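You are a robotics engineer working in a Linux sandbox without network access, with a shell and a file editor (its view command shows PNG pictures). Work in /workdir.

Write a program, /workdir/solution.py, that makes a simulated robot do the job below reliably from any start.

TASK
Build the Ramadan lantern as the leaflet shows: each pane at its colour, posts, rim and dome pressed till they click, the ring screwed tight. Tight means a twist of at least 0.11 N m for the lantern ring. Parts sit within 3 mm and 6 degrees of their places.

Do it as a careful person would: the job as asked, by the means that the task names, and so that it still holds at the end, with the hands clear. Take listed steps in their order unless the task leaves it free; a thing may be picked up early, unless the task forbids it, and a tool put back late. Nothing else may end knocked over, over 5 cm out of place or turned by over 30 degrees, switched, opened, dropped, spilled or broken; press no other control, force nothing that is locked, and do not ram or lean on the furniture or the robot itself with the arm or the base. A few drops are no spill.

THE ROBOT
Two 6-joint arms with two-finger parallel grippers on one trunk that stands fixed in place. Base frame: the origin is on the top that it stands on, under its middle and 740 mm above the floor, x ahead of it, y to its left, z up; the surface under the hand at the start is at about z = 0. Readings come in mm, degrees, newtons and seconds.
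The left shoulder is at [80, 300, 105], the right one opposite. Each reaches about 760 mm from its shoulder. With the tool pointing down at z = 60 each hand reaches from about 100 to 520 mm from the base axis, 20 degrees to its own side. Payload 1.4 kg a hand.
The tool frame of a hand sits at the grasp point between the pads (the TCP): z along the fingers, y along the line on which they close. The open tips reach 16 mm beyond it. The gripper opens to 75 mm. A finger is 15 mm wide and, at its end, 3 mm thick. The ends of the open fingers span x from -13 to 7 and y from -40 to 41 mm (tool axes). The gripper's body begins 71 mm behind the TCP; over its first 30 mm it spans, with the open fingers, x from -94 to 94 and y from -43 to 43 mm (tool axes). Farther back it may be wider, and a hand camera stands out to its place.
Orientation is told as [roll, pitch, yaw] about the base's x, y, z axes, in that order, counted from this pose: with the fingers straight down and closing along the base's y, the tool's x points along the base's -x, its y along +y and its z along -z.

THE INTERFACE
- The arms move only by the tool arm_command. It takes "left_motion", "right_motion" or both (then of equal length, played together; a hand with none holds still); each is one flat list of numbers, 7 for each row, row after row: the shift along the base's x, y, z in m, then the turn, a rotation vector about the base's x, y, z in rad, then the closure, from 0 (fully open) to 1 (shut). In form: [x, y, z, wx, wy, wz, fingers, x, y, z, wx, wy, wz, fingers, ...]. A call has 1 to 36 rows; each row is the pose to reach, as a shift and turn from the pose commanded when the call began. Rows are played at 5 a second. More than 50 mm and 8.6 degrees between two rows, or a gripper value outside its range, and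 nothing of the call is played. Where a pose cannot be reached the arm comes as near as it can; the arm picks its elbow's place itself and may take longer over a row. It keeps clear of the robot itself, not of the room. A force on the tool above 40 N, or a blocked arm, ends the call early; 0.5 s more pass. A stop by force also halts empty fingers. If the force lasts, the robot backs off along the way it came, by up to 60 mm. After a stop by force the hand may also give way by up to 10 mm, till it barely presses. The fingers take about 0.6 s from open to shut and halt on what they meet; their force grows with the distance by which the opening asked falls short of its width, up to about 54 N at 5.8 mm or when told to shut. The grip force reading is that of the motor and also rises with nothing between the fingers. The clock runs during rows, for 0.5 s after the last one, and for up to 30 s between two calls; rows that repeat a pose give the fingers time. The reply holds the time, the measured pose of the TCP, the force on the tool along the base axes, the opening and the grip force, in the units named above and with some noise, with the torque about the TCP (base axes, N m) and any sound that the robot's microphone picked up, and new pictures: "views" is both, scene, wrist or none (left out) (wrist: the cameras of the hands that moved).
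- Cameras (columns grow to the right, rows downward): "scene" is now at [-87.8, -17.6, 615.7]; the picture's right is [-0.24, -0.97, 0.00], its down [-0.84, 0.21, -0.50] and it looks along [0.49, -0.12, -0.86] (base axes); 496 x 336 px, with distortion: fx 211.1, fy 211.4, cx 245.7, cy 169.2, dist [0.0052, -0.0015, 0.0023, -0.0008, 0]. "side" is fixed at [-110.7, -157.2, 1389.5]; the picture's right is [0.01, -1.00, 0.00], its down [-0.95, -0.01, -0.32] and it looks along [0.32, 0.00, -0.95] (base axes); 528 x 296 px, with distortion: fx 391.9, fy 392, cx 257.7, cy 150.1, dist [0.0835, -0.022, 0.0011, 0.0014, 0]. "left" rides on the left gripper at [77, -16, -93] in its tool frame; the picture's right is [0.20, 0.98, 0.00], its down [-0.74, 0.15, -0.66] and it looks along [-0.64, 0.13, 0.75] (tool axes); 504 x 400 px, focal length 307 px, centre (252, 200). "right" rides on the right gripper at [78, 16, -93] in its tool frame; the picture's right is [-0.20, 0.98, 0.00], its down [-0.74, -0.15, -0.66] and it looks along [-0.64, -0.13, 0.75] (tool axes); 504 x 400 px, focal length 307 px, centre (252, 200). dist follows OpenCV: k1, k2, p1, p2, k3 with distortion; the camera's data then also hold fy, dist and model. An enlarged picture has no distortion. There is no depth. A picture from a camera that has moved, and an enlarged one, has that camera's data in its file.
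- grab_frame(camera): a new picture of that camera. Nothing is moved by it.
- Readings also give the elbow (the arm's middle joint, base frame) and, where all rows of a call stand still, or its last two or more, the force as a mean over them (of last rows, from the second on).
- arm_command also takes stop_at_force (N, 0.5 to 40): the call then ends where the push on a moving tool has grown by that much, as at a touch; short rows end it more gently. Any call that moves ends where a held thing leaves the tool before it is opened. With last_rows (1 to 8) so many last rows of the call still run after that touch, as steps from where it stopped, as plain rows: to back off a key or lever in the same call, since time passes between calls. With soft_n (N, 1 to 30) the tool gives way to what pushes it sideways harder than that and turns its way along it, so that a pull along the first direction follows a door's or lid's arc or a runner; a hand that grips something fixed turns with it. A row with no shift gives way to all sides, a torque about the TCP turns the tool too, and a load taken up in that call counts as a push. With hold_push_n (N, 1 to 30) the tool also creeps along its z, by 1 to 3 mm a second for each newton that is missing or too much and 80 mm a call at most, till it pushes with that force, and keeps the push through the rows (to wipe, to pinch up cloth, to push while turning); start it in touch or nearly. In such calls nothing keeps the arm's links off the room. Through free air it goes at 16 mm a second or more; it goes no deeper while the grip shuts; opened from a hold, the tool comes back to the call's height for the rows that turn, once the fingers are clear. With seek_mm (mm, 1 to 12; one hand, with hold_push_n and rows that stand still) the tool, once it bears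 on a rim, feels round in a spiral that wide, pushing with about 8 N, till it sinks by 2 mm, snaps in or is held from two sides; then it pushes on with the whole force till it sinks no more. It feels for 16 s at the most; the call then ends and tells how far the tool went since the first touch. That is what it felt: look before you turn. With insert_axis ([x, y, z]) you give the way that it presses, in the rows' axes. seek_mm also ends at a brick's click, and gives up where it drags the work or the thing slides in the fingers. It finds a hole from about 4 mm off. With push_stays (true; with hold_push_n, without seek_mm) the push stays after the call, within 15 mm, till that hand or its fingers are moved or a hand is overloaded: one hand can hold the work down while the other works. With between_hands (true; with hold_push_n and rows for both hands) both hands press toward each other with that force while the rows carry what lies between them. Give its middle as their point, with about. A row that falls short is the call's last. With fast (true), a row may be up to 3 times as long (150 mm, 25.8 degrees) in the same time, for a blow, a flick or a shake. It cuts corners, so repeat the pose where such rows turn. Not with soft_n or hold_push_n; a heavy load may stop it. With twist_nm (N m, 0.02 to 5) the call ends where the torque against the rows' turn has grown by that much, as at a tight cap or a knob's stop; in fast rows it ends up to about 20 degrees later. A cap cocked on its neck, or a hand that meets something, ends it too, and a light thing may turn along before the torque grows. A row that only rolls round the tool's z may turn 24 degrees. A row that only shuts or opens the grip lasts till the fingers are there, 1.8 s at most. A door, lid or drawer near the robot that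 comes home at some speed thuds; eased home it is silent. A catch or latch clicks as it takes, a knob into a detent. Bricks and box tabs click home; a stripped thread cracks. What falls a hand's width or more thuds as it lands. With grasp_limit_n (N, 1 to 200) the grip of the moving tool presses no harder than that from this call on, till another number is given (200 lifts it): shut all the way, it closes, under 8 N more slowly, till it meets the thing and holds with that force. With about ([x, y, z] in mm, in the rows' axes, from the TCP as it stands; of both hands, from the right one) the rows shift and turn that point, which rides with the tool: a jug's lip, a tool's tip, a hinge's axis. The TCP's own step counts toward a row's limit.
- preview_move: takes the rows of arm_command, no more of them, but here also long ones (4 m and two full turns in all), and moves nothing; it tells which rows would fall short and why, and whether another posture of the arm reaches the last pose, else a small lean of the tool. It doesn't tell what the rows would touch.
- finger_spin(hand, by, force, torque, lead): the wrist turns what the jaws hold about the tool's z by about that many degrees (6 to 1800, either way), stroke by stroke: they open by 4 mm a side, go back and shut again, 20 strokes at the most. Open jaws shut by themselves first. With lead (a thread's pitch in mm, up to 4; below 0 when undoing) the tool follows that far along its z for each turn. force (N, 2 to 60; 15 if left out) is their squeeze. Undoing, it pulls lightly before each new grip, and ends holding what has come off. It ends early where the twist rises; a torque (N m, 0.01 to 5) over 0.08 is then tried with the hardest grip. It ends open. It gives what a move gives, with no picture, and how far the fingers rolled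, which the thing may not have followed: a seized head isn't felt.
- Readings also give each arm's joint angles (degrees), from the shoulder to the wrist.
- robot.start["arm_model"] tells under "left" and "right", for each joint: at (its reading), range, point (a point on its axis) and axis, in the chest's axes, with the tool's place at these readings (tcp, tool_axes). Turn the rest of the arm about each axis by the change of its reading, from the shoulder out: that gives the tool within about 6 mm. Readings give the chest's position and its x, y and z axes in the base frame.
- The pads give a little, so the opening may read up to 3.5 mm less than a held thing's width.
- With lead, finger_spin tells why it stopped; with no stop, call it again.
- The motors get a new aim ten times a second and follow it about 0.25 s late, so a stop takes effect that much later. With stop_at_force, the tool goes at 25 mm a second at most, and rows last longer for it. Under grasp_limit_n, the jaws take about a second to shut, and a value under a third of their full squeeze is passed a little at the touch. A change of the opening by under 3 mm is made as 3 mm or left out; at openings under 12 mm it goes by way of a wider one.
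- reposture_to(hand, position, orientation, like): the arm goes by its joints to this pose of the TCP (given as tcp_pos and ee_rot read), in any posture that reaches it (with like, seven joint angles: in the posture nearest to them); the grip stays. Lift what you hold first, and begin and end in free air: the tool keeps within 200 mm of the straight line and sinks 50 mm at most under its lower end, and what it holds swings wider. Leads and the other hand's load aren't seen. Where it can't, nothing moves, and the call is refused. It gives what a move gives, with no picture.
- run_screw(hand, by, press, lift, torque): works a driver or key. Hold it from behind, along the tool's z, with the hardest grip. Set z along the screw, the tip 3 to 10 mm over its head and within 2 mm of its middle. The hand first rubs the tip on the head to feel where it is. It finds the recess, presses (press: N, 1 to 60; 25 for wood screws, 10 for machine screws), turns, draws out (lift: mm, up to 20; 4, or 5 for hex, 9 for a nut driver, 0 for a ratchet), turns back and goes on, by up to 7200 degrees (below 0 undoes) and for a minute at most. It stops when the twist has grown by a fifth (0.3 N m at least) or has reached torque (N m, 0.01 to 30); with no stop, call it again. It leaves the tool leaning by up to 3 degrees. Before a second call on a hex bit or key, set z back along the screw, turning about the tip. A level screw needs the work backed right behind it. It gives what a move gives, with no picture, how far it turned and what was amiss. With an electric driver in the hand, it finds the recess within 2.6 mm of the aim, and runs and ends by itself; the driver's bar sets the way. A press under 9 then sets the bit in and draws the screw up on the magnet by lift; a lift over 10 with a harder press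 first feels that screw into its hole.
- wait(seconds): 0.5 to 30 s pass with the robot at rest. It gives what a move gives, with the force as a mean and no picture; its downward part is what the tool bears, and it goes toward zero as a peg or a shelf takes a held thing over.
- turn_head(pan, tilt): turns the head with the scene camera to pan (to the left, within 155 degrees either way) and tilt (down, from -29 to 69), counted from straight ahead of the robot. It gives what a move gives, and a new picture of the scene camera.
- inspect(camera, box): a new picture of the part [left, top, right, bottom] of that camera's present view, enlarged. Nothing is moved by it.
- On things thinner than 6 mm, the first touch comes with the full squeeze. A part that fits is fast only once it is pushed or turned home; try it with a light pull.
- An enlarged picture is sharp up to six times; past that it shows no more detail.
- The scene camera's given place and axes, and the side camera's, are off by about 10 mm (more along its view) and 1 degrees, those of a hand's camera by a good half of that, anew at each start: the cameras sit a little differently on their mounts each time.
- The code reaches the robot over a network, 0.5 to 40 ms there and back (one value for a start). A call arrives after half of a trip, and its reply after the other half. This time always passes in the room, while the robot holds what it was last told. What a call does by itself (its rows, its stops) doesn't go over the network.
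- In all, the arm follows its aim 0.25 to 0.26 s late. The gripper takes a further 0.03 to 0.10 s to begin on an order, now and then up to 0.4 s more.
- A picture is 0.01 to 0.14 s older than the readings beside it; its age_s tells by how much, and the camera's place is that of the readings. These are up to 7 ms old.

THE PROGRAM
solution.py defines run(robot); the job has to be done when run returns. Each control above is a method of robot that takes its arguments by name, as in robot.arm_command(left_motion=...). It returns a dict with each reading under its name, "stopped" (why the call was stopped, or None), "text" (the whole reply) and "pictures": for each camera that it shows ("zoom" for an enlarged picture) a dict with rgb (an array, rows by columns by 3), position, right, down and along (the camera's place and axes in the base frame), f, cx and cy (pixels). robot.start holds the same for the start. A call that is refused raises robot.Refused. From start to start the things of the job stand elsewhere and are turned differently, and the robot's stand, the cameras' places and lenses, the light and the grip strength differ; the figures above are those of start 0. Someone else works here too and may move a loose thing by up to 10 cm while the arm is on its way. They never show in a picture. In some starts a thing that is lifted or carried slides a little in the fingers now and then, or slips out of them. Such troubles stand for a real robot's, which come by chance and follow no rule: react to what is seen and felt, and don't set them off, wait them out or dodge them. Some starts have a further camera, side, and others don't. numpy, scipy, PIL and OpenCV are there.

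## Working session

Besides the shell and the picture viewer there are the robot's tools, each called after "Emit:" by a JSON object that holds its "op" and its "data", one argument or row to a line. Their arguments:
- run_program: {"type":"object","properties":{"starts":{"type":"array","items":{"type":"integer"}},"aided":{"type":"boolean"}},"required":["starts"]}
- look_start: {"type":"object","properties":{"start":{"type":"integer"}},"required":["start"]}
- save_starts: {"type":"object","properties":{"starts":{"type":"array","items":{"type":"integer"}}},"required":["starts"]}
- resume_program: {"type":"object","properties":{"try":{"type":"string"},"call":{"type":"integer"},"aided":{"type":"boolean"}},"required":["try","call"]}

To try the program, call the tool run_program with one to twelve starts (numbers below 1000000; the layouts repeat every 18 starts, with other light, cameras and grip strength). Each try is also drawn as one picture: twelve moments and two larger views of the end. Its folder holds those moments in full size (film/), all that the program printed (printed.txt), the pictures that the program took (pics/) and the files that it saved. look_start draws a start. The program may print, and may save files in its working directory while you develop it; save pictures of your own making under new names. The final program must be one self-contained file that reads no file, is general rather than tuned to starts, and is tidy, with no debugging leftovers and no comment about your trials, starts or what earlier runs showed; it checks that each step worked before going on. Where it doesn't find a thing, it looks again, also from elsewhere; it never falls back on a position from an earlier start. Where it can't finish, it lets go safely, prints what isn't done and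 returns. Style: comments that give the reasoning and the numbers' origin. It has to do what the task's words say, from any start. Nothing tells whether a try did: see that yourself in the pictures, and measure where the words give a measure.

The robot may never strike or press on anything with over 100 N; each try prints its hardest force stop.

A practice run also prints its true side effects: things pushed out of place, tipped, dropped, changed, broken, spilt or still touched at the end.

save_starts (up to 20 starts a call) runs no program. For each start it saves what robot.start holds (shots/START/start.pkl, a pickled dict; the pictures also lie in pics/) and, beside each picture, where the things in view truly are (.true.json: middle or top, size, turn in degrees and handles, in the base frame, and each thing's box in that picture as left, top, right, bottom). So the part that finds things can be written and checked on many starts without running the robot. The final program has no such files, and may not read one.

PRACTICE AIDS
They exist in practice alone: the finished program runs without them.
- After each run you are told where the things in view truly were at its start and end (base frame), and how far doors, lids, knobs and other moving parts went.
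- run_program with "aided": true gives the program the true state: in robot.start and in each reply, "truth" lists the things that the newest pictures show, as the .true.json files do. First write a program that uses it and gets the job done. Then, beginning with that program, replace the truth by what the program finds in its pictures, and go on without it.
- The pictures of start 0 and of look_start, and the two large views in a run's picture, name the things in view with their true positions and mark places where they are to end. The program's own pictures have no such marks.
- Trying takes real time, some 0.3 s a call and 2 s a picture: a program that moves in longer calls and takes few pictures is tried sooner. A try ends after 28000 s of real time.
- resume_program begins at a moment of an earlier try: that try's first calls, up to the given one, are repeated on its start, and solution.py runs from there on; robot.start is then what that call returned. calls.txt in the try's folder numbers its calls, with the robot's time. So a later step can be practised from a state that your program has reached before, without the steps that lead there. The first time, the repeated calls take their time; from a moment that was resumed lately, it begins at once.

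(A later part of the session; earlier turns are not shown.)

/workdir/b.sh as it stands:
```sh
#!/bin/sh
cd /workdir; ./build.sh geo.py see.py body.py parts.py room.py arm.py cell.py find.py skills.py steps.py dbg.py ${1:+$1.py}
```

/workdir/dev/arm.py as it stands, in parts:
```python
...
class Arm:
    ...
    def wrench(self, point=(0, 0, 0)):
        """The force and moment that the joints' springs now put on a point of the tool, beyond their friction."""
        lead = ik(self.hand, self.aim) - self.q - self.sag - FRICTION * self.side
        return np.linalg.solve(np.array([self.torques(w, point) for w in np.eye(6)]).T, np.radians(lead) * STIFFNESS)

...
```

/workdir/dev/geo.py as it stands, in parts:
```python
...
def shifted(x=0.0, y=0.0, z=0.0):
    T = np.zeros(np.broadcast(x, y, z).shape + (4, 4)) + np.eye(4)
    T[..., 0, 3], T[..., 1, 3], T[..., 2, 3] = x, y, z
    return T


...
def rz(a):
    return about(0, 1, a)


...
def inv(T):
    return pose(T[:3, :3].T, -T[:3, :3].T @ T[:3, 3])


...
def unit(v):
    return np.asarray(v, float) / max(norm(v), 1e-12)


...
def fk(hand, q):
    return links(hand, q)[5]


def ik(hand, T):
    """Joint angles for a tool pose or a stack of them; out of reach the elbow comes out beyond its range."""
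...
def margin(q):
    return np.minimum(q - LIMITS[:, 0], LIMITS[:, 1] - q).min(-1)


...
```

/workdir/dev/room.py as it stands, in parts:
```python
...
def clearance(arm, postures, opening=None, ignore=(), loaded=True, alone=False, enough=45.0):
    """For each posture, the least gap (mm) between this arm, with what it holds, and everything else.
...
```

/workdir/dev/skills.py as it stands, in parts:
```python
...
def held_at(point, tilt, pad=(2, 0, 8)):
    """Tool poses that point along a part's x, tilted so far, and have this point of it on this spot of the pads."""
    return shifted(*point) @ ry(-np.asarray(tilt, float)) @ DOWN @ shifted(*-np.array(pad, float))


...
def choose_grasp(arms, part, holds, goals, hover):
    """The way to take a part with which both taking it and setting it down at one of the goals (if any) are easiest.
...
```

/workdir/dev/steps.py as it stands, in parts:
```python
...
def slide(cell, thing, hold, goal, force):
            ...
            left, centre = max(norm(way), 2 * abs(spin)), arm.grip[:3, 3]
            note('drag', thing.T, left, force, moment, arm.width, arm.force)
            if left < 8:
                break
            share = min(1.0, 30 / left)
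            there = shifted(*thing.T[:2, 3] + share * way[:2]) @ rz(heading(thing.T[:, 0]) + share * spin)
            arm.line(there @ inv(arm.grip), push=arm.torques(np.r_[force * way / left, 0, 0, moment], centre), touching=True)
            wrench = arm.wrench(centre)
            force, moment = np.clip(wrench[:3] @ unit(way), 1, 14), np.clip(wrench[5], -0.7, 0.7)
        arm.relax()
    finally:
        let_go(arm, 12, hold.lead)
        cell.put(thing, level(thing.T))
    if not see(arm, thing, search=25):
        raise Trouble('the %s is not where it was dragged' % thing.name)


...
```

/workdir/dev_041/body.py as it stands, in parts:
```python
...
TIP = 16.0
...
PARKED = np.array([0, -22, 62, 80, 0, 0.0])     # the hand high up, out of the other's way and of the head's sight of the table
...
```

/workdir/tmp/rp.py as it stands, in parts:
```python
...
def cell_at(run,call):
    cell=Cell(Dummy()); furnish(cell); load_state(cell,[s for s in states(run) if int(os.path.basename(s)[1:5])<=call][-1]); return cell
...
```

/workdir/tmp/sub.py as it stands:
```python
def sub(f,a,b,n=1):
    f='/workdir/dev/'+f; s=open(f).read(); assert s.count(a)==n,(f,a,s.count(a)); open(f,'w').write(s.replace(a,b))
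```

```bash
cd /workdir && cat dev/room.py dev/body.py dev/find.py
```

```text
# ---------------------------------------------------------------- things, and keeping clear of them

class Trouble(Exception):
    """A step has not worked."""


class Stopped(Trouble):
    """A move has ended early."""


class Thing:
    """Something in the room: its model, its pose T (None while unknown) and how unsure that is (mm)."""

    def __init__(self, name, model, T=None, slack=0.0, turns=1, rests=(np.eye(4),)):
        self.name, self.model, self.T, self.slack = name, model, T, slack
        self.alike = rz(np.arange(turns) * 360.0 / turns)       # the turns that leave its shape the same
        self.round = turns > 6
        self.home = self.anchor = None      # its pose before the robot moved it, and the last one that was sure
        self.clicked, self.taken_from = False, (None, None)
        self.holder = self.seat = None      # the rack or the base that it stands in, and its pose there
        self.points = np.vstack([q.points for q in self.lumps])
        self.middle = (self.points.min(0) + self.points.max(0)) / 2
        self.rests = [self.resting(T) for T in rests]       # the ways that it lies on the table, the usual one first

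    @property
    def lumps(self):
        return [q for q in self.model if q.normal is None]

    @property
    def radius(self):
        return np.linalg.norm(apply(self.rests[0], self.points)[:, :2], axis=1).max()

    def resting(self, T):
        """Turned as in T, with its middle over the origin and its lowest point on the table."""
        points = apply(pose(T), self.points)
        return pose(T, -np.r_[(points.min(0) + points.max(0))[:2] / 2, points[:, 2].min()])

    def skin(self):
        """Points about 8 mm apart on its edges, which stand for it while it is carried."""
        ends = np.vstack([q.points[ConvexHull(q.points).simplices[:, :2]] for q in self.lumps])
        s = np.linspace(0, 1, 15)[:, None, None]
        points = (s * ends[:, 0] + (1 - s) * ends[:, 1]).reshape(-1, 3)
        return points[np.unique(np.round(points / 8), axis=0, return_index=True)[1]]

    def narrow(self, gaps, centres, radii):
        """Lower the gaps of these balls (centres 3 x n) where this thing is nearer than all before it."""
        local = self.T[:3, :3].T @ (centres - self.T[:3, 3:])
        near = np.flatnonzero(box_gap(local, self.points) - radii - self.slack < gaps)
        if len(near):
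            local = local[:, near]
            gaps[near] = np.minimum(gaps[near], np.min([q.gap(local) for q in self.lumps], 0) - radii[near] - self.slack)


def table_gaps(cell, spots, ignore=(), enough=110.0):
    """How far each of these spots of the table is from the nearest thing."""
    gaps = np.full(len(spots), enough)
    for thing in cell.obstacles():
        if thing not in ignore:
            thing.narrow(gaps, (spots + 4 * Z).T, np.zeros(len(spots)))
    return gaps


def arms_apart(arm, postures, enough=60.0, parked=False):
    """For each posture, the least gap (mm) to the other arm, as that stands or once it is parked.

    The robot itself keeps its arms up to 25 mm farther apart than these balls would, but lets the fingers meet."""
    centres, radii = arm_balls(arm.hand, postures, arm.width, arm.load())
    gaps = np.full(centres.shape[:2], enough)
    radii = np.broadcast_to(radii * 1.15 + arm.slack + (25 if arm.other.station is PARKED else np.clip(2 * radii, 6, 25)), gaps.shape)
    others, sizes = arm.other.balls(arm.other.station if parked else arm.other.joints)
    cloud = np.r_[others - sizes[:, None], others + sizes[:, None]]
    near = box_gap(centres.reshape(-1, 3).T, cloud).reshape(gaps.shape) - radii < enough
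    if near.any():
        gaps[near] = np.minimum((cdist(others, centres[near]) - sizes[:, None]).min(0) - radii[near], enough)
    return gaps.min(1)


def clearance(arm, postures, opening=None, ignore=(), loaded=True, alone=False, enough=45.0):
    """For each posture, the least gap (mm) between this arm, with what it holds, and everything else.

    alone means that the other arm will have been parked by then."""
    centres, radii = arm_balls(arm.hand, postures, arm.width if opening is None else opening, arm.load() if loaded else None)
    count, hand = len(centres), slice(ARM_BALLS, None)
    gaps = np.full(centres.shape[:2], enough)
    # The robot itself refuses poses in which the hand folds too near its own shoulder. It lets the camera come nearer.
    keep_off = radii[hand] + np.r_[-12, np.full(len(radii) - ARM_BALLS - 1, 15)]
    for k in range(TRUNK_BALLS):
        apart = np.sqrt(np.sum((centres[:, hand] - centres[:, k, None]) ** 2, 2))
        gaps[:, hand] = np.minimum(gaps[:, hand], apart - keep_off - radii[k])
    radii = radii * 1.15 + arm.slack        # the bigger a piece of the arm, the less exactly it is known
    radii[:len(LINK_BALLS[0])] = -1e3       # the shoulder stays where it is in any case
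    # Where the thing to be taken is seen below the table, the arm's heights are off by that much.
    floor = min([arm.cell.floor] + [apply(t.T, t.points)[:, 2].min() for t in ignore if t.T is not None and t is not arm.held])
    gaps[:, hand] = np.minimum(gaps[:, hand], centres[:, hand, 2] - radii[hand] - floor)
    gaps, centres, radii = gaps.ravel(), centres.reshape(-1, 3).T.copy(), np.tile(radii, count)
    for thing in arm.cell.obstacles():
        if thing not in ignore:
            thing.narrow(gaps, centres, radii)
    return np.minimum(gaps.reshape(count, -1).min(1), arms_apart(arm, postures, enough, alone))


def stride(hand, postures):
    """Length of each step along these postures: that of the TCP, or of a point 300 mm from the turning axis."""
    T = fk(hand, postures)
    cos = (np.einsum('nij,nij->n', T[1:, :3, :3], T[:-1, :3, :3]) - 1) / 2
    return np.maximum(np.linalg.norm(np.diff(T[:, :3, 3], axis=0), axis=1), 300 * np.arccos(np.clip(cos, -1, 1)))


def leg(hand, a, b, step):
    """Postures from a to b, about step mm apart, and how far along each lies."""
    length = stride(hand, np.linspace(a, b, 7)).sum()
    n = int(length / step) + 2
    return np.linspace(a, b, n), np.linspace(0, length, n)


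def route(arm, goal, wanted=22.0):
    """Postures through which the arm gets to the goal, keeping the wanted gap (mm) except near its two ends.

    If the straight way in joint angles is blocked, the shortest way over a cloud of free postures is taken."""
    ends, scale = np.array([arm.joints, goal]), np.array([3, 3, 3, 2, 2, 1])
    room = np.minimum(clearance(arm, ends), wanted) - 1.5

    def blocked(a, b):
        postures, _ = leg(arm.hand, a, b, 10.0)
        away = np.abs(postures[:, None] - ends).max(2)
        return postures[clearance(arm, postures) <= np.minimum((room + 1.2 * away).min(1), wanted)]

    if not len(blocked(*ends)):
        return ends
    chance = np.random.default_rng(0)
    for count in (100, 400):
        near = fk(arm.hand, ends[np.arange(count) % 2])
        near[:, :3, 3] += chance.normal((-15, 0, 60), (35, 35, 45), (count, 3)) * chance.uniform(0.3, 1.5, (count, 1))
        between = ends[0] + chance.uniform(0, 1, (count, 1)) * (ends[1] - ends[0]) \
            + chance.normal((0, -12, -5, -8, 0, 0), (15, 15, 15, 20, 12, 15), (count, 6))
        nodes = np.vstack([ik(arm.hand, near), between])
        nodes = nodes[arm.margin(nodes) > 3]
        nodes = np.vstack([ends, nodes[clearance(arm, nodes) > wanted + 3]])
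        squares, known = cdist(nodes * scale, nodes * scale, 'sqeuclidean') + 1e-6, set()
        length = np.sqrt(squares) + 25
        for _ in range(count // 2):
            total, before = dijkstra(length, indices=0, return_predecessors=True)
            if np.isinf(total[1]):
                break
            way = [1]
            while way[0]:
                way.insert(0, before[way[0]])
            for i, j in zip(way, way[1:]):
                hits = [] if (i, j) in known else blocked(nodes[i], nodes[j])
                if len(hits):
                    # Other legs that pass close to the same posture are likely to be blocked too, so they count longer.
                    away = np.sum(((nodes - hits[len(hits) // 2]) * scale) ** 2, 1)
                    along = away[:, None] - away + squares
                    share = np.clip(along / (2 * squares), 0, 1)
                    length += 25 * np.exp((share * along - share ** 2 * squares - away[:, None]) / min(0.4 * away.min() + 1, 500))
                    length[i, j] = length[j, i] = np.inf
                    break
                known.add((i, j))
            else:
                note('route', wanted, count, _, len(way))
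                return nodes[way]
    if wanted > 8:
        return route(arm, goal, wanted / 2)
    raise Trouble('the %s arm finds no free way' % arm.hand)


def viewpoints(arm, target, distances, count=500, turns=70.0, tilts=(0, 55), alone=True):
    """Free postures in which this hand's camera has the target in the clear upper part of its picture."""
    chance = np.random.default_rng(1)
    toward = heading(target - arm.shoulder)
    T = rz(toward + chance.uniform(-turns, turns, count)) @ ry(-chance.uniform(*tilts, count)) \
        @ rx(chance.uniform(-0.3, 0.3, count) * turns) @ DOWN
    ahead = apply(arm.mount, chance.uniform(*distances, (count, 1)) * unit((0, -0.3, 1)))
    T[:, :3, 3] = target - np.einsum('nij,nj->ni', T[:, :3, :3], ahead)
    postures = ik(arm.hand, T)
    postures = postures[arm.margin(postures) > 5]
    room = clearance(arm, postures, alone=alone) if len(postures) else np.zeros(0)
    return postures[room > np.clip(0.6 * room.max(initial=0), 2, 12)]


# ---------------------------------------------------------------- the robot's own shape
# Measured in its pictures, in tool axes. A finger is a right-angled plate: its straight edge faces the
# camera at x = 7, its end is 12 mm wide at z = 16, and its far edge slopes away at about 45 degrees.

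TIP = 16.0
FULL_OPENING = 75.0
PARKED = np.array([0, -22, 62, 80, 0, 0.0])     # the hand high up, out of the other's way and of the head's sight of the table
CAMERA = {'left': np.array([77.0, -16.0, -93.0]), 'right': np.array([78.0, 16.0, -93.0])}


@functools.lru_cache(200)
def hand_model(opening):
    end = [(7, 0, TIP), (7, 2.8, TIP), (-4.6, 0, TIP), (-4.6, 2, TIP)]
    pad = [(7, 0, -7.7), (7, 6.85, -7.7), (-20.6, 0, -3), (-20.6, 2, -3)]
    neck = [(7, 2.4, -30), (7, 14, -30), (-46, 2.4, -30), (-46, 3, -30)]
    root = [(7, 3, -52), (7, 34, -52), (-92, 3, -42), (-92, 20, -52)]
    model = [Piece('dark', [(x, side * (y + opening / 2 + 0.1), z) for x, y, z in points], rough=rough)
             for side in (1, -1) for points, rough in ((end + pad, False), (pad + neck, False), (neck + root, True))]
    return model + [Piece('dark', block((-95, 12), (-43, 43), (-85, -48)), rough=True)]


# The rest of the arm as boxes for the pictures, and as balls (x, y, z, radius) for keeping clear.
LINK_BOXES = [[Piece(None, block(*size), rough=True) for size in sizes] for sizes in (
    [((-40, 42), (-46, 46), (-105, 28))],
    [((-30, 30), (-42, 42), (-20, UPPER + 40))],
    [((-105, 40), (-58, 58), (-45, 90)), ((-100, -20), (-42, 42), (0, FORE + 40))],
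    [((-82, 35), (-38, 38), (-30, 112))],
    [],
    [((-76, -12), (-32, 32), (-190, -85))])]
LINK_BALLS = [np.array(balls, float) for balls in (
    [(0, 0, -60, 58), (10, 0, 0, 60)],
    [(0, 0, z, 42) for z in (55, 110, 165, 215)],
    [(0, 0, 0, 58), (-55, 0, 35, 56)] + [(-60, 0, z, 42) for z in (95, 145, 195, 245)],
    [(-54, 0, 30, 37), (-58, 0, 76, 39), (-10, 0, 50, 38)])]
TRUNK_BALLS, ARM_BALLS = sum(map(len, LINK_BALLS[:2])), sum(map(len, LINK_BALLS))


@functools.lru_cache(200)
def hand_balls(hand, opening):
    """The hand as balls, the camera first."""
    balls = []
    for z, thick, far in ((14.5, 3, -6), (10, 3.8, -10), (4.5, 4.8, -15), (-2, 6, -21), (-10, 8, -28),
                          (-20, 11, -37), (-31, 15, -52), (-44, 24, -92)):
        r = thick / 2
        balls += [(x, side * (opening / 2 + r), z, r) for x in np.linspace(7 - r, far + r, 5) for side in (1, -1)]
    balls += [(x, y, -68, 17) for x in (-78, -54, -30, -5) for y in (-26, 0, 26)]
    balls += [(x, y, -55, 5) for x in (-90, -66, -42, -18, 7) for y in (-38, 38)]
    balls += [(x, y, -55, 5) for x in (-90, 7) for y in (-19, 0, 19)]
    balls += [(x, side * (opening / 2 + 16), -62, 12) for x in (-80, -42, -5) for side in (1, -1)]
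    balls += [(-44, 0, z, 32) for z in (-105, -135, -165)]
    y = CAMERA[hand][1]
    return np.array([(85, y, -102, 24), (55, y, -107, 13), (30, y / 2, -110, 13), (5, y / 4, -112, 13)] + balls)


def arm_blockers(hand, q, opening):
    frames = links(hand, q)
    return list(zip(LINK_BOXES, frames)) + [(hand_model(round(opening)), frames[5])]


def arm_balls(hand, q, opening, load=None):
    """Centres (postures x balls x 3) and radii of the arm, the hand and, last, what it holds."""
    frames = links(hand, np.atleast_2d(q))
    tool = hand_balls(hand, round(opening))
    sets = LINK_BALLS + [tool if load is None else np.vstack([tool, load])]
    centres = [b[:, :3] @ np.swapaxes(T[:, :3, :3], 1, 2) + T[:, None, :3, 3]
               for b, T in zip(sets, frames[:4] + frames[5:])]
    return np.concatenate(centres, 1), np.concatenate([b[:, 3] for b in sets])


# ---------------------------------------------------------------- finding things on the table

TABLE = block(np.arange(92, 560, 4), np.arange(-780, 720, 4), (0,))     # all that either arm can reach


class Pattern:
    """A thing in one of the ways that it rests on the table, for a search over all places and turns."""

    def __init__(self, model, rest, period):
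        self.model = [Piece(q.colour, q.points, q.normal) for q in model if q.colour in MATERIALS.keys() - {'gap', 'bore'}]
        points = apply(rest, np.vstack([q.points for q in model]))
        self.rest, self.height, self.radius = rest, points[:, 2].max(), np.linalg.norm(points[:, :2], axis=1).max()
        self.blur = np.clip(self.radius / 24, 2.0, 10.0)
        self.yaws = np.linspace(0, period, math.ceil(np.radians(period) * self.radius / (2.5 * self.blur)), endpoint=False)

    @functools.lru_cache(2000)
    def probes(self, slope, yaw):
        """Points just inside and outside its outline, and their colours, for an eye that looks along x and so far down."""
        eye = shifted(z=self.height / 2) @ ry(90 + slope) @ rz(-90) @ shifted(z=-600)
        scale = min(1.5, 140 / math.hypot(self.radius, self.height / 2))
        view = View({'rgb': np.zeros((8, 8, 3)), 'f': 600 * scale, 'cx': 160, 'cy': 160}, eye)
        view.h = view.w = 320
        T = rz(yaw) @ self.rest
        spots, n, colours = outline(view, self.model, T)
        some = np.linspace(0, len(spots) - 1, min(len(spots), 60)).astype(int)
        spots, out = apply(T, spots[some]), self.blur * n[some] @ view.R[:, :2].T
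        return np.stack([spots - out, spots + 1.4 * out]), colours[some]

    def search(self, view, spots, blockers):
        """The best score (0 to 1) at each of these spots of the table, and the yaw that gives it."""
        scores, yaws = np.zeros((2, len(spots)))
        middle = spots + Z * self.height / 2
        shown = np.flatnonzero(view.inside(view.project(middle)) & (view.depth(middle) > 80))
        if not len(shown):
            return scores, yaws
        k = view.f / np.median(view.depth(middle[shown]))
        free = 1 - view.mask([apply(T, q.points) for model, T in view.blockers + blockers for q in model], k).astype(np.float32)
        free[[0, -1]] = free[:, [0, -1]] = 0
        around = cv2.blur(view.map(self.model[0].colour) * free, (int(1.5 * min(self.radius, 60) * k) + 1,) * 2)
        shown = shown[sample(around, view.project(middle[shown])) > 0.1]
        ray = middle[shown] - view.o
        bearing = np.degrees(np.arctan2(ray[:, 1], ray[:, 0]))
        slopes = 12 * np.round(np.degrees(np.arctan2(-ray[:, 2], np.hypot(*ray.T[:2]))) / 12)
        maps = {c: np.dstack([cv2.GaussianBlur(view.map(c), (0, 0), 0.6 * self.blur * k), free])
                for c in {q.colour for q in self.model}}
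        for slope in np.unique(slopes):
            group, bearings = shown[slopes == slope], bearing[slopes == slope]
            frames = (inv(view.T) @ shifted(*spots[group].T) @ rz(bearings))[:, :3].astype(np.float32)
            for yaw in self.yaws:
                points, colours = self.probes(slope, yaw)
                total, seen = 0, np.full(len(group), 0.25 * len(colours) + 1)      # so a mostly hidden thing scores low
                for c in set(colours):
                    d = frames[:, :, :3] @ points[:, colours == c].reshape(-1, 3).T.astype(np.float32) + frames[:, :, 3:]
                    uv = np.stack([view.c[i] + view.f * d[:, i] / np.maximum(d[:, 2], 1) for i in (0, 1)], -1)
                    inner, outer = np.split(sample(maps[c], uv), 2, axis=1)
                    weight = inner[..., 1] * outer[..., 1]
                    total = total + np.sum(weight * np.clip(inner[..., 0] - outer[..., 0], -0.3, 1), 1)
                    seen = seen + weight.sum(1)
                better = total / seen > scores[group]
                scores[group[better]], yaws[group[better]] = (total / seen)[better], (bearings + yaw)[better]
        return scores, yaws


def candidates(cell, thing, views, rests, count=3):
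    """The poses on the table at which the thing matches these views best, with their scores, best first."""
    found, own = [], [thing] + cell.parts_in(thing)
    for rest in rests:
        symmetric = thing in cell.parts and abs(rest[2, 2]) > 0.99
        pattern = Pattern(cell.whole(thing), rest, 360 / len(thing.alike) if symmetric else 360)
        spots = TABLE[np.all(TABLE[:, :2] % (4 if pattern.blur < 4 else 8) < 4, 1)]
        spots = spots[table_gaps(cell, spots, own, 1.0) > -15]
        scores, yaws = np.array([pattern.search(view, spots, others(cell, *own)) for view in views]).transpose(1, 0, 2)
        yaws, scores = yaws[scores.argmax(0), np.arange(len(spots))], scores.max(0)
        for _ in range(count):
            k = np.argmax(scores)
            found.append((scores[k], shifted(*spots[k]) @ rz(yaws[k]) @ rest))
            scores[np.linalg.norm(spots - spots[k], axis=1) < max(25, 0.6 * pattern.radius)] = 0
    return [(score, T) for score, T in sorted(found, key=lambda f: -f[0])[:count] if score > 0.12]


def others(cell, *things):
    """What may stand in the way of a look at these things."""
    return [(t.model, t.T) for t in cell.things if t.T is not None and t not in things and t.lumps[0].colour]


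def glance(cell, camera, thing, guess=None, search=12.0, shift=(10, 10, 2), tilt=(0.7, 0.7, 10), reaches=(3,)):
    """Fit a thing, with all that stands in it, to a new picture enlarged to where it is thought to be."""
    guess = thing.T if guess is None else guess
    model, blockers = cell.whole(thing), others(cell, thing, *cell.parts_in(thing))
    view = cell.look(camera, apply(guess, np.vstack([q.points for q in model])), search + 6)
    tilt = tilt * np.array([1, 1, 0.01 if thing.round and abs(guess[2, 2]) > 0.9 else 1])
    found = max((fit([view], model, guess, shift, tilt, search, pose(p=guess[:3, 3]), blockers, reach) for reach in reaches),
                key=lambda body: body.count)
    found.view = view
    note('see', camera, thing.name, found.T, sixes(inv(guess) @ found.T), found.share, found.count, view=view, items=[(model, found.T)], blockers=blockers)
    return found


def see(arm, thing, **doubt):
    """Look at a thing with this hand's camera and, if it is about where it was, put its pose right."""
    found = glance(arm.cell, arm.hand, thing, **doubt)
    if found.good(0.45):
        arm.cell.put(thing, found.T)
        thing.slack = 0.0
    return found.good(0.45)


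def turn_to(arm, target, distances, ignore=()):
    """Go to the nearest posture that gives this hand's camera a clear look at the target, from above and aslant."""
    choices = viewpoints(arm, target, distances, turns=45, tilts=(0, 35))
    if len(choices):
        choices = choices[np.argsort(np.linalg.norm(choices - arm.joints, axis=1))[:25]]
        blockers = others(arm.cell, *ignore)
        covered = [hidden(eye, target + circle(12, 0, 6), blockers).sum() for eye in arm.camera(choices)[:, :3, 3]]
        arm.travel(choices[np.argmin(covered)])
    return len(choices) > 0


def look_over(arm, thing):
    """Go and see a thing as a whole before the hand comes near it."""
    near, own = 170 + thing.radius, [thing] + arm.cell.parts_in(thing)
    return not turn_to(arm, apply(thing.T, thing.middle), (near, near + 90), own) or see(arm, thing, search=20)


def head_views(cell):
    """The whole table in eight enlarged pictures."""
    cell.park()
    return [cell.look('scene', block(x, (y - 200, y + 200), (0, 100)), 0)
            for x in ((120, 340), (300, 560)) for y in (-510, -170, 170, 510)]


def hand_views(cell, near):
    """Pictures from the hands of what lies behind things for the head, beginning near this point."""
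    for spot in sorted(block((190, 430), (-520, -290, -60, 170, 380), (20,)), key=lambda p: norm(p - near)):
        for arm in sorted(cell.arms.values(), key=lambda arm: abs(norm(spot - arm.shoulder) - 330)):
            if not arm.held and turn_to(arm, spot, (260, 380)):
                yield [cell.look(arm.hand)]
                break


def pick_out(cell, thing, views, rests, share=0.5):
    """Check the likeliest places in a closer picture each, and note the thing at the one that fits best."""
    best = (0, None)
    for score, guess in candidates(cell, thing, views, rests):
        if score < best[0]:
            break
        found = glance(cell, views[0].name, thing, guess, 8, 12, (1.5, 1.5, 10), np.arange(4, 5 + thing.radius / 25, 4))
        note('candidate', thing.name, score, found.share, found.count)
        if found.good(share, 20) and score * found.share ** 2 > best[0]:
            # The fit was free to leave the table, since the camera's place is unsure; the line of sight leads back to it.
            eye, seen, meant = found.view.o, apply(found.T, thing.middle), apply(guess, thing.middle)
            spot = eye + (seen - eye) * (meant - eye)[2] / (seen - eye)[2]
            best = (score * found.share ** 2, shifted(*spot) @ rz(np.degrees(found.x[5])) @ shifted(*-meant) @ guess)
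    cell.put(thing, best[1])
    thing.slack = 3.0
    return best[1] is not None


def locate(cell, thing, views=None):
    """Search the table for a thing: with the head, and then with the hands' cameras."""
    before, last = thing.T, TABLE.mean(0) if thing.T is None else thing.T[:3, 3]
    thing.holder = None
    cell.put(thing, None)
    floor, cell.floor = cell.floor, 100.0       # it may stand anywhere, so the hands keep above it
    try:
        if not pick_out(cell, thing, views or head_views(cell), thing.rests) \
                and not any(pick_out(cell, thing, views, thing.rests) for views in hand_views(cell, last)):
            raise Trouble('the %s is nowhere to be seen' % thing.name)
    finally:
        cell.floor = floor
        if thing.T is None and thing not in cell.parts:     # something so big is more likely hidden than gone
            cell.put(thing, before)


def find_wall(views, facing_yaw, offsets):
    """The wall that lies in about this direction: it is where the table's grey meets the walls' colour."""
    yaws = facing_yaw + np.arange(-5, 5.1, 1.0)     # the robot does not stand quite square to the table
    scores = np.zeros((len(yaws), len(offsets)))
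    for (k, yaw), view in itertools.product(enumerate(yaws), views):
        line = apply(rz(yaw), block(offsets, (0,), (0,))[:, None] + np.arange(-800, 800, 12)[:, None] * Y)
        table, wall, beyond = (sample(view.map(colour), view.project(line + apply(rz(yaw), d * X)))
                               for colour, d in (('table', -4), ('wall', 4), ('wall', 16)))
        scores[k] += np.sum(table * np.minimum(wall, beyond) * view.inside(view.project(line)) * (line[..., 0] > 0), 1)
    k, j = np.unravel_index(np.argmax(scores), scores.shape)
    note('wall', yaws[k], offsets[j], scores.max())
    # The shade at the wall's foot makes it seem about 4 mm farther off than it is.
    return Thing('wall', [Piece(None, block((0, 400), (-1000, 1000), (0, 900)))], rz(yaws[k]) @ shifted(offsets[j] - 4))


def find_room(cell, views, leaflet, slack):
    """Note the three walls and the leaflet's stand, which is taken to be solid behind the sheet."""
    cell.walls = []
    if not pick_out(cell, leaflet, [cell.look('scene')], leaflet.rests, 0.3):       # in warm light it is as pale as the wall
        raise Trouble('the leaflet is not seen')
    sheet = leaflet.points
    cell.walls = [Thing('stand', [Piece(None, np.vstack([sheet, sheet + 150 * X]))], leaflet.T)] \
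        + [find_wall(views, way, np.arange(near, 850, 2.0)) for way, near in ((0, 400), (90, 330), (-90, 330))]
    for wall in cell.walls:
        wall.slack = slack


def colour_scores(view, points, blockers=()):
    """How well those of the points that are in sight match each of the panes' colours."""
    points = points[~hidden(view.o, points, view.blockers + list(blockers))]
    return [sample(view.map(colour), view.project(points)).sum() / (len(points) + 1) for colour in COLOURS]


def read_marks(cell):
    """The colour of the mark at each of the base's six slots."""
    base = cell.base
    view = cell.look('scene', apply(base.T, base.points))
    mark = block((55.5, 57, 58.5), np.arange(-12, 13, 4), (BASE_TOP,))
    scores = np.array([colour_scores(view, apply(base.T @ rz(60 * k + 30), mark)) for k in range(6)])
    note('marks', scores.max(1), scores.argmax(1), np.sort(scores, 1)[:, 1])
    if scores.max(1).min() < 0.3:
        raise Trouble("the base's colour marks cannot be read")
    return [COLOURS[k] for k in scores.argmax(1)]


def match_panes(cell, rack, marks):
    """For each pane in the rack, the slot whose mark it matches; done for all together, so that each slot gets one."""
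    panes = cell.parts_in(rack)
    view = cell.look('scene', apply(rack.T, np.vstack([q.points for q in cell.whole(rack)])))
    face = block(np.arange(-17, 18, 4), (0,), np.arange(30, 99, 4))
    scores = np.array([colour_scores(view, apply(pane.T, face), others(cell, pane)) for pane in panes])
    _, slots = linear_sum_assignment(-scores[:, [COLOURS.index(colour) for colour in marks]])
    note('panes', scores.max(1), scores.argmax(1), np.sort(scores, 1)[:, 1], slots)
    if any(COLOURS[k] != marks[slot] for k, slot in zip(scores.argmax(1), slots)):
        raise Trouble("the panes' colours do not match the base's marks")
    return slots
```

```bash
cd /workdir && cat tmp/g2.py tmp/l2.py tmp/l3.py; grep -n -v '^c[0-9]* pull' simruns/10_6/log.txt | awk -F: '$1>0' | grep -n -E '=====|TROUBLE|slide|drag ' | cut -c1-200 | head -60
```

```text
import sys; sys.argv=sys.argv[:1]
exec(open('/workdir/tmp/g1.py').read().split("if __name__")[0])
def states(run): return sorted(glob.glob(f'/workdir/{run}/s0*.pkl')+glob.glob(f'/workdir/{run}/s1*.pkl')) or sorted(glob.glob(f'/workdir/runs/{run}/s[01]*.pkl'))
def whyl(arm,q,opening=None,ignore=()):
    out={}
    for t in arm.cell.obstacles():
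        if t not in ignore: out[t.name]=min(out.get(t.name,99),clearance(arm,q,opening,[o for o in arm.cell.obstacles() if o is not t],alone=True)[0])
    out['self/floor']=clearance(arm,q,opening,arm.cell.obstacles(),alone=True)[0]
    out['other']=arms_apart(arm,q)[0]
    return [(k,round(float(v),1)) for k,v in sorted(out.items(),key=lambda kv:kv[1])[:3]]
def layout(c):
    for t in c.things+c.walls:
        if t.T is not None and t.holder is None and t.name!='mast': print(' ',t.name,show(t.T).round(0)[[0,1,5]],end=';')
    print()
exec(open('/workdir/tmp/g2.py').read())
import time
def note(*a,**k):
    if a[0]=='pull': L.append(a[1:])
for run in sys.argv[1:] or ['041_start56','041_start62','041_start64','041_start65','041_start67','041_start68']:
    c=[int(os.path.basename(s)[1:5]) for s in states(run) if 'post' in s][0]; cell=cell_at(run,c); rack=cell.racks[1]; rack.home=rack.T; L=[]; t=time.time()
    g=best_pull(cell,rack,cell.parts_in(rack)); print(run,show(rack.T).round()[[0,1,5]],'now',L[0][1].round(),'%.0fs'%(time.time()-t),len(L))
    if g is not None: d=sixes(inv(rack.home)@g); print('   ',(g-rack.T)[:2,3].round(),[l[1].round() for l in L if np.allclose(l[0],d)])
run='041_start64'; c=[int(os.path.basename(s)[1:5]) for s in states(run) if 'candle' in s][0]; cell=cell_at(run,c); layout(cell); rack=cell.racks[0]; rack.home=rack.T; L=[]
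g=best_pull(cell,rack,[cell.parts[0]]); print([(l[0][[0,1,5]].round(),l[1].round()) for l in L if np.isfinite(l[1]).all()])
exec(open('/workdir/tmp/g2.py').read())
cell=cell_at('simruns/4_6',300); giver=[a for a in cell.arms.values() if a.held][0]; part,taker=giver.held,giver.other; print(giver.hand,show(giver.grip).round(),show(inv(giver.grip)).round())
goals=cell.base.T@part.place@part.alike; chance=np.random.default_rng(0)
poses = shifted(*chance.uniform((170, -250, 90), (400, 250, 240), (2000, 3)).T) @ rz(chance.uniform(0, 360, 2000))
postures = ik(giver.hand, poses @ inv(giver.grip)); m=giver.margin(postures)>12; print(m.sum()); postures=postures[m]; c=clearance(giver,postures); print((c>20).sum()); postures=postures[c>20]
print('goal',ease_at(taker,goals[:,None]@part.hold.poses,22,[part],30).round())
for q in postures[:12]:
    giver.station, giver.held, part.T = q, None, fk(giver.hand, q) @ giver.grip
    P=((part.T@part.alike)[:,None]@part.hold.poses).reshape(-1,4,4); Q=ik(taker.hand,P); mm=taker.margin(Q)
    print(q.round(),show(part.T).round()[[0,1,2,5]],mm.max().round(),arms_apart(taker,Q[mm>2],60,True).round() if (mm>2).any() else '',choose_grasp([taker],part,[part.hold],goals,30).score)
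1:1:c2 ===== survey_room base 0 3.80 
53:53:c82 ===== survey_table base 0 127.30 
85:85:c110 ===== set_base base 0 137.80 
93:93:c116 slide base left 25.82 [246.8 -101.2 0 0 0 54.] [190 -10 0 0 0 52.8] 
100:100:c124 drag [247 -101 0 0 0 53.9] 107.38 5.00 0.00 51.00 [0 0 0.] 
101:101:c125 drag [208.6 -37.4 -0.4 8.1 -3.6 52.7] 33.17 1.00 -0.08 51.00 [0 0 0.] 
102:102:c126 drag [188.9 -7.9 -0.7 1 -0.5 52.7] 2.43 1.00 -0.04 51.00 [0 0 0.] 
115:115:c144 ===== set_part candle 0 189.10 
125:125:c154 ===== pull pane rack 0 195.50 
127:202:c156 slide pane rack left 18.54 [443.9 269.7 -0.1 0 -0 -175.1] [420 267.7 -0.1 0 0 172.9] 
135:210:c165 drag [443.9 269.8 -0 0 -0 -175.1] 23.97 1.50 0.00 3.00 [0 0 0.] 
136:211:c166 drag [407.5 268.3 -8.7 0.1 -2.6 172.8] 12.58 1.00 -0.02 3.00 [0 0 0.] 
137:212:c167 drag [431.5 266.8 10.2 -0.2 2.6 173.] 11.47 1.00 0.01 3.00 [0 0 0.] 
138:213:c168 drag [408.6 269.2 -9.3 0.2 -2.5 173.3] 11.53 1.00 0.04 3.00 [0 0 0.] 
139:214:c169 drag [431 266.1 9.6 0.1 2.5 173.1] 11.12 1.00 -0.03 3.00 [0 0 0.] 
140:215:c170 drag [408.9 269.8 -9.2 -0.3 -2.4 172.7] 11.36 1.00 0.03 3.00 [0 0 0.] 
141:216:c171 drag [430.8 265.7 8.8 0.1 2.3 172.9] 10.97 1.00 0.06 3.00 [0 0 0.] 
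142:217:c172 drag [408.5 269.2 -9.4 0.2 -2.5 173.3] 11.66 1.04 0.09 3.00 [0 0 0.] 
143:218:c173 drag [432 265.9 11.8 0.1 2.9 172.9] 12.06 1.00 0.12 3.00 [0 0 0.] 
144:219:c174 drag [408.9 269.6 -8.4 0 -2.3 173.1] 11.25 1.00 0.25 3.00 [0 0 0.] 
149:224:c183 ===== pull pane rack 0 237.90 
151:302:c185 slide pane rack left 18.83 [433.3 267.8 -0 -0 -0.1 173.5] [420 267.7 -0.1 0 0 172.9] 
159:310:c193 drag [433.2 267.8 -0 0 -0.1 173.5] 13.21 1.50 0.00 3.20 [0 0 0.] 
160:311:c194 drag [407 267.8 -8.8 0 -2.7 172.8] 12.98 1.00 -0.01 3.20 [0 0 0.] 
161:312:c195 drag [431.5 266 10.2 -0 2.5 172.8] 11.55 1.00 -0.00 3.20 [0 0 0.] 
162:313:c196 drag [408.9 268.7 -8.3 0.1 -2.2 173.1] 11.18 1.00 0.01 3.20 [0 0 0.] 
163:314:c197 drag [430.7 266.9 8.3 -0.1 2.2 173.2] 10.70 1.00 -0.19 3.20 [0 0 0.] 
164:315:c198 drag [408.6 265.9 -9.4 0.4 -2.5 171.9] 11.58 1.00 -0.18 3.20 [0 0 0.] 
165:316:c199 drag [430.7 267.7 8.6 -0.2 2.2 173.] 10.72 1.00 -0.14 3.20 [0 0 0.] 
166:317:c200 drag [409.3 268.1 -7.6 0.1 -2.2 172.7] 10.77 1.00 -0.06 3.20 [0 0 0.] 
167:318:c201 drag [431.2 266.3 9.9 -0.2 2.5 172.8] 11.28 1.00 -0.08 3.20 [0 0 0.] 
168:319:c202 drag [409.1 269.3 -8.2 -0.1 -2.3 172.8] 11.01 1.00 0.03 3.20 [0 0 0.] 
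173:324:c211 ===== pull pane rack 0 275.20 
175:402:c213 slide pane rack left 18.84 [433.3 265.6 -0 -0 -0 173.1] [420 267.7 -0.1 0 0 172.9] 
183:410:c221 drag [433.2 265.6 -0.1 -0 -0.1 173.] 13.31 1.50 0.00 3.00 [0 0 0.] 
184:411:c222 drag [407.1 271.4 -8.8 -0.4 -2.7 173.3] 13.45 1.00 -0.00 3.00 [0 0 0.] 
185:412:c223 drag [431.2 264.8 10.1 0.3 2.5 172.7] 11.56 1.00 -0.03 3.00 [0 0 0.] 
186:413:c224 drag [409 269.7 -8.2 -0.1 -2.3 173.1] 11.18 1.00 -0.01 3.00 [0 0 0.] 
187:414:c225 drag [430.7 266 8.3 0.1 2.2 172.9] 10.79 1.00 -0.02 3.00 [0 0 0.] 
188:415:c226 drag [408.7 269.5 -9.2 -0.1 -2.5 172.9] 11.47 1.00 0.01 3.00 [0 0 0.] 
189:416:c227 drag [430.8 265.9 8.9 0.1 2.4 173.] 10.97 1.00 -0.01 3.00 [0 0 0.] 
190:417:c228 drag [409 269.3 -7.9 -0 -2.2 173.] 11.12 1.00 0.01 3.00 [0 0 0.] 
191:418:c229 drag [431.1 265.9 9.9 0.1 2.5 172.9] 11.24 1.00 0.07 3.00 [0 0 0.] 
192:419:c230 drag [409 271.4 -8.2 -0.2 -2.3 173.8] 11.65 1.00 0.02 3.00 [0 0 0.] 
197:424:c239 ===== pull pane rack 0 312.50 
199:502:c241 slide pane rack left 18.83 [432.9 265.5 -0 -0 -0.1 173.3] [420 267.7 -0.1 0 0 172.9] 
207:510:c249 drag [432.8 265.6 -0 0 -0.1 173.3] 13.00 1.50 0.00 3.20 [0 0 0.] 
208:511:c250 drag [407 270.3 -9 -0.1 -2.7 173.1] 13.26 1.00 0.05 3.20 [0 0 0.] 
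209:512:c251 drag [431.4 266 10.1 0.1 2.5 173.] 11.46 1.00 0.11 3.20 [0 0 0.] 
210:513:c252 drag [409 269.8 -8.3 -0 -2.3 173.] 11.27 1.00 0.31 3.20 [0 0 0.] 
211:514:c253 drag [430.8 270.3 8.4 -0.4 2.3 174.1] 11.12 1.00 0.21 3.20 [0 0 0.] 
212:515:c254 drag [409.2 269.1 -8.8 -0.1 -2.3 173.] 10.92 1.00 0.11 3.20 [0 0 0.] 
213:516:c255 drag [430.9 267.6 9 -0.1 2.3 173.3] 10.86 1.00 -0.05 3.20 [0 0 0.] 
214:517:c256 drag [408.8 268.1 -9.2 -0 -2.4 172.3] 11.22 1.00 0.04 3.20 [0 0 0.] 
215:518:c257 drag [431.5 267.5 11.4 -0.2 2.7 173.2] 11.51 1.00 0.03 3.20 [0 0 0.] 
216:519:c258 drag [408.8 269 -8.4 0.2 -2.3 173.3] 11.26 1.00 -0.01 3.20 [0 0 0.] 
218:521:c263 TROUBLE candle no hand can take the candle for the lantern fetch:2132 < set_candle:2136 < set_part:2442 < guarded:2563 
219:522:c263 ===== set_part candle 1 345.40 
230:533:c275 ===== pull pane rack 0 351.30 
232:611:c277 slide pane rack left 18.84 [433.1 264.6 -0 -0 -0.1 172.8] [420 267.7 -0.1 0 0 172.9] 
```

```bash
cd /workdir && python - <<'E'
import sys; sys.path.insert(0,'tmp')
from sub import sub
sub('steps.py',"np.clip(wrench[:3] @ unit(way), 1, 14)","np.clip(wrench[:3] @ unit(way), 0, 14)")
E
./b.sh; python tmp/l3.py; cat dev/parts.py | head -75
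```

```text
left [ 35.   0.   7.  78.  -0. -90.] [ -0. -14.  33.   0.  78.  90.]
207
111
goal [[-inf -inf -inf -inf -inf -inf -inf]
 [ 23.  24.  24.  24.  24.  24.  20.]]
[-10.  -7. 151. -72. -49.  14.] [ 396.   93.  188. -151.] 14.0 [-13] -inf
[-66.  24. 118. -67.  36.  -9.] [ 387. -150.  167. -119.] 27.0 [ -6  -8 -13] -inf
[-82.  37.  91. -61.  57. -19.] [ 298. -244.  197. -113.] -9.0  -inf
[-39. -15. 162. -69.  -4.   1.] [ 359.   42.  161. -133.] 43.0 [ -6  -8 -13] -inf
[-77.  15. 117. -64.  57. -19.] [ 320. -126.  230. -108.] 7.0 [-13] -inf
[-82.  12. 125. -64.  45. -12.] [ 259. -163.  204. -126.] 18.0 [ -6  -8 -13] -inf
[-48.  24. 103. -52. -37.   9.] [ 357. -205.  227. -177.] 22.0 [ -8 -13] -inf
[-80.  23. 108. -57.  41. -11.] [ 275. -227.  211. -129.] 6.0 [-13] -inf
[-56.   6. 131. -60.  16.  -3.] [ 388.  -94.  203. -130.] 30.0 [ -6  -8 -13] -inf
[-61.  12. 135. -69.  21.  -5.] [ 363. -107.  168. -129.] 37.0 [ -4  -6  -8 -13] -inf
[-76.  29. 118. -71.  34.  -8.] [ 294. -214.  142. -131.] 27.0 [ -1  -4  -6  -8 -13] -inf
[-51.  35.  96. -57. -40.  10.] [ 350. -246.  183.  178.] 31.0 [ -4  -6  -8 -13] -inf
# ---------------------------------------------------------------- the lantern's parts
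# All sizes (mm) were measured in enlarged pictures of the parts. Each part's origin is the middle of its
# underside, and the corners of the six-sided ones lie on its x axis.

COLOURS = ('red', 'green', 'blue')
BASE_TOP, BASE_SIDE, WELL_FLOOR, WELL_SIDE = 30.4, 61.2, 16.3, 11.6     # the well is the candle's socket
SLOT_OUT, PIN_OUT, PIN_TOP = 48.9, 56.4, 38.0
PANE_HEIGHT, POST_HEIGHT, POST_PIN = 102.0, 90.0, 8.0
RIM_PLATE, COLLAR_TOP, COLLAR_OUT = 6.0, 16.0, 36.0
KNOB_TOP, STUD_TOP, CROWN_HEIGHT = 76.5, 98.0, 12.0
RING_LOOP = 32.4
RACK_PLACES = np.arange(100, -101, -40)
RACK_FLOOR = 5.0
RING_ENTRY = 9.5        # how far above its seat the ring meets the stud's tip


def base_model(marks=()):
    model = [Piece('gold', lathe([(77, 0), (77, 5.8), (72.7, 16.4)], 6)),
             Piece('gold', lathe([(70.7, 16.4), (70.7, BASE_TOP)], 6))]
    for k, colour in enumerate(marks):
        model += [Piece(colour, block((52.85, 61.5), (-18, 18), (30.7,)), Z).placed(rz(60 * k + 30)),
                  Piece(colour, block((61.5,), (-18, 18), (18.6, 30.7)), X).placed(rz(60 * k + 30))]
    return model


def pane_model(colour):
    """Seen at a grazing angle a pane mirrors the room, so each face is a patch that counts only where it shows well."""
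    corners = block((-21, 21), (-2, 2), (0, PANE_HEIGHT))
    return [Piece(colour, corners, rough=True)] \
        + [Piece(colour, corners[corners @ n == (corners @ n).max()], n) for n in (X, -X, Y, -Y, Z)]


def six_walls(outer, inner, bottom, top):
    return [Piece('gold', np.vstack([circle(r, z, 6, 60 * k)[:2] for r in (outer, inner) for z in (bottom, top)]))
            for k in range(6)]


def dome_model():
    profile = np.array([(49.2, 12), (52.4, 18), (48.2, 32.6), (33.5, 48.4), (13.5, 61)])
    model = [Piece('gold', lathe([(49.2, 0), profile[0]], 6)), Piece('gold', lathe(profile, 6)),
             Piece('gold', lathe([(11.9, 61), (11.9, KNOB_TOP)])),
             Piece('gold', lathe([(2.8, KNOB_TOP), (2.8, STUD_TOP - 1), (1.8, STUD_TOP)], 16))]
    for band, size in ((1, 4.1), (2, 3.0)):     # a dark dot sits in the middle of each face of two bands
        low, high = (np.array([r * math.sqrt(0.75), 0, z]) for r, z in profile[band:band + 2])
        axes = np.array([Y, unit(high - low), np.cross(Y, unit(high - low))])
        dot = Piece('gap', circle(size, 0.3, 12) @ axes + (low + high) / 2, axes[2])
        model += [dot.placed(rz(30 + 60 * k)) for k in range(6)]
    return model


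def crown_model(on_table):
    """On the table its sides are lost in its own shadow, and only the top is good to measure by."""
    return [Piece('teal', lathe(profile), rough=on_table) for profile in ([(13.5, 0), (13.5, 1.5)], [(13, 1.5), (17, 4), (17, CROWN_HEIGHT)])] \
        + [Piece('teal face', circle(17, CROWN_HEIGHT), Z), Piece('bore', circle(3.4, CROWN_HEIGHT, 16), Z)]


def ring_model():
    tube = apply(shifted(15.8) @ rx(90), circle(2.9, 0, 12))
    arc = Piece('gold', np.vstack([tube, apply(rz(15), tube)]))
    nut = [Piece('gold', lathe([(11.2, 0), (11.2, 11.4), (4, 17.4)], 24)),
           Piece('gold face', circle(11.1, 0), -Z), Piece('bore', circle(3.4, 0, 16), -Z)]
    return nut + [arc.placed(shifted(z=RING_LOOP) @ rx(90) @ rz(15 * k)) for k in range(24)]


POST = [Piece('brass', lathe([(5.5, 0), (5.5, POST_HEIGHT)], 24)),
        Piece('brass', lathe([(2.3, POST_HEIGHT), (2.3, 95.5), (0.8, POST_HEIGHT + POST_PIN)], 12))]
CANDLE = [Piece('wax', lathe([(11, 0), (11, 58)])), Piece('white', circle(11, 58), Z)]
RIM = six_walls(69.25, 40.25, 0, RIM_PLATE) + six_walls(42.8, 40.25, RIM_PLATE, COLLAR_TOP)
PANE_RACK = [Piece('wood', block((-32, 32), (-116.5, 116.5), (0, 22)))]
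POST_RACK = [Piece('wood', block((-23.7, 23.7), (-118, 118), (0, 27.7)))]
LEAFLET = [Piece('paper', [(x + t, y, z) for y in (-212, 212) for x, z in ((0, 0), (80, 294)) for t in (0, 1)])]
```

```bash
cd /workdir && cat > tmp/l4.py <<'E'
exec(open('/workdir/tmp/g2.py').read())
cell=cell_at('simruns/4_6',300); giver=[a for a in cell.arms.values() if a.held][0]; pane,taker=giver.held,giver.other
def test(part,giver,grip,width,goals):
    taker=giver.other; taker.held=None; taker.q=PARKED.copy(); giver.held=part; giver.grip=grip; giver.width=width; taker.width=75
    chance=np.random.default_rng(0)
    poses = shifted(*chance.uniform((170, -250, 90), (400, 250, 240), (2000, 3)).T) @ rz(chance.uniform(0, 360, 2000))
    postures = ik(giver.hand, poses @ inv(giver.grip)); m=giver.margin(postures)>12; postures=postures[m]; c=clearance(giver,postures); postures=postures[c>20]
    s=[]
    for q in postures[:40]:
        giver.station, giver.held, part.T = q, None, fk(giver.hand, q) @ giver.grip
        s.append(choose_grasp([taker],part,[part.hold],goals,30).score)
    giver.station=PARKED
    return len(postures),np.isfinite(s).sum(),round(max(s,default=-99))  if np.isfinite(s).any() else None
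for part,yaw,width,hs in ((pane,90,41,(35,25,15)),(cell.parts[0],0,21,(11,)),([p for p in cell.parts if p.name=='post'][0],0,10,(32,))):
  for h in hs:
    for lean in (-12,0,12):
        tool=rz(yaw)@held_at((0,0,h),90+lean,(1.2,0,TIP))
        print(part.name,h,lean,[test(part,g,inv(tool),width,None) for g in cell.arms.values()])
E
python tmp/l4.py
```

```text
red pane 35 -12 [(277, np.int64(0), None), (452, np.int64(0), None)]
red pane 35 0 [(205, np.int64(0), None), (307, np.int64(0), None)]
red pane 35 12 [(111, np.int64(0), None), (142, np.int64(0), None)]
red pane 25 -12 [(275, np.int64(0), None), (433, np.int64(0), None)]
red pane 25 0 [(185, np.int64(0), None), (283, np.int64(0), None)]
red pane 25 12 [(86, np.int64(11), 3), (122, np.int64(2), 5)]
red pane 15 -12 [(263, np.int64(0), None), (411, np.int64(0), None)]
red pane 15 0 [(164, np.int64(0), None), (252, np.int64(0), None)]
red pane 15 12 [(71, np.int64(21), 7), (97, np.int64(17), 2)]
candle 11 -12 [(226, np.int64(11), 4), (348, np.int64(14), 4)]
candle 11 0 [(130, np.int64(16), 11), (196, np.int64(16), 14)]
candle 11 12 [(61, np.int64(37), 10), (62, np.int64(30), 11)]
post 32 -12 [(195, np.int64(3), -18), (321, np.int64(14), 7)]
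post 32 0 [(120, np.int64(11), -5), (202, np.int64(15), 12)]
post 32 12 [(58, np.int64(26), 3), (74, np.int64(14), -1)]
```

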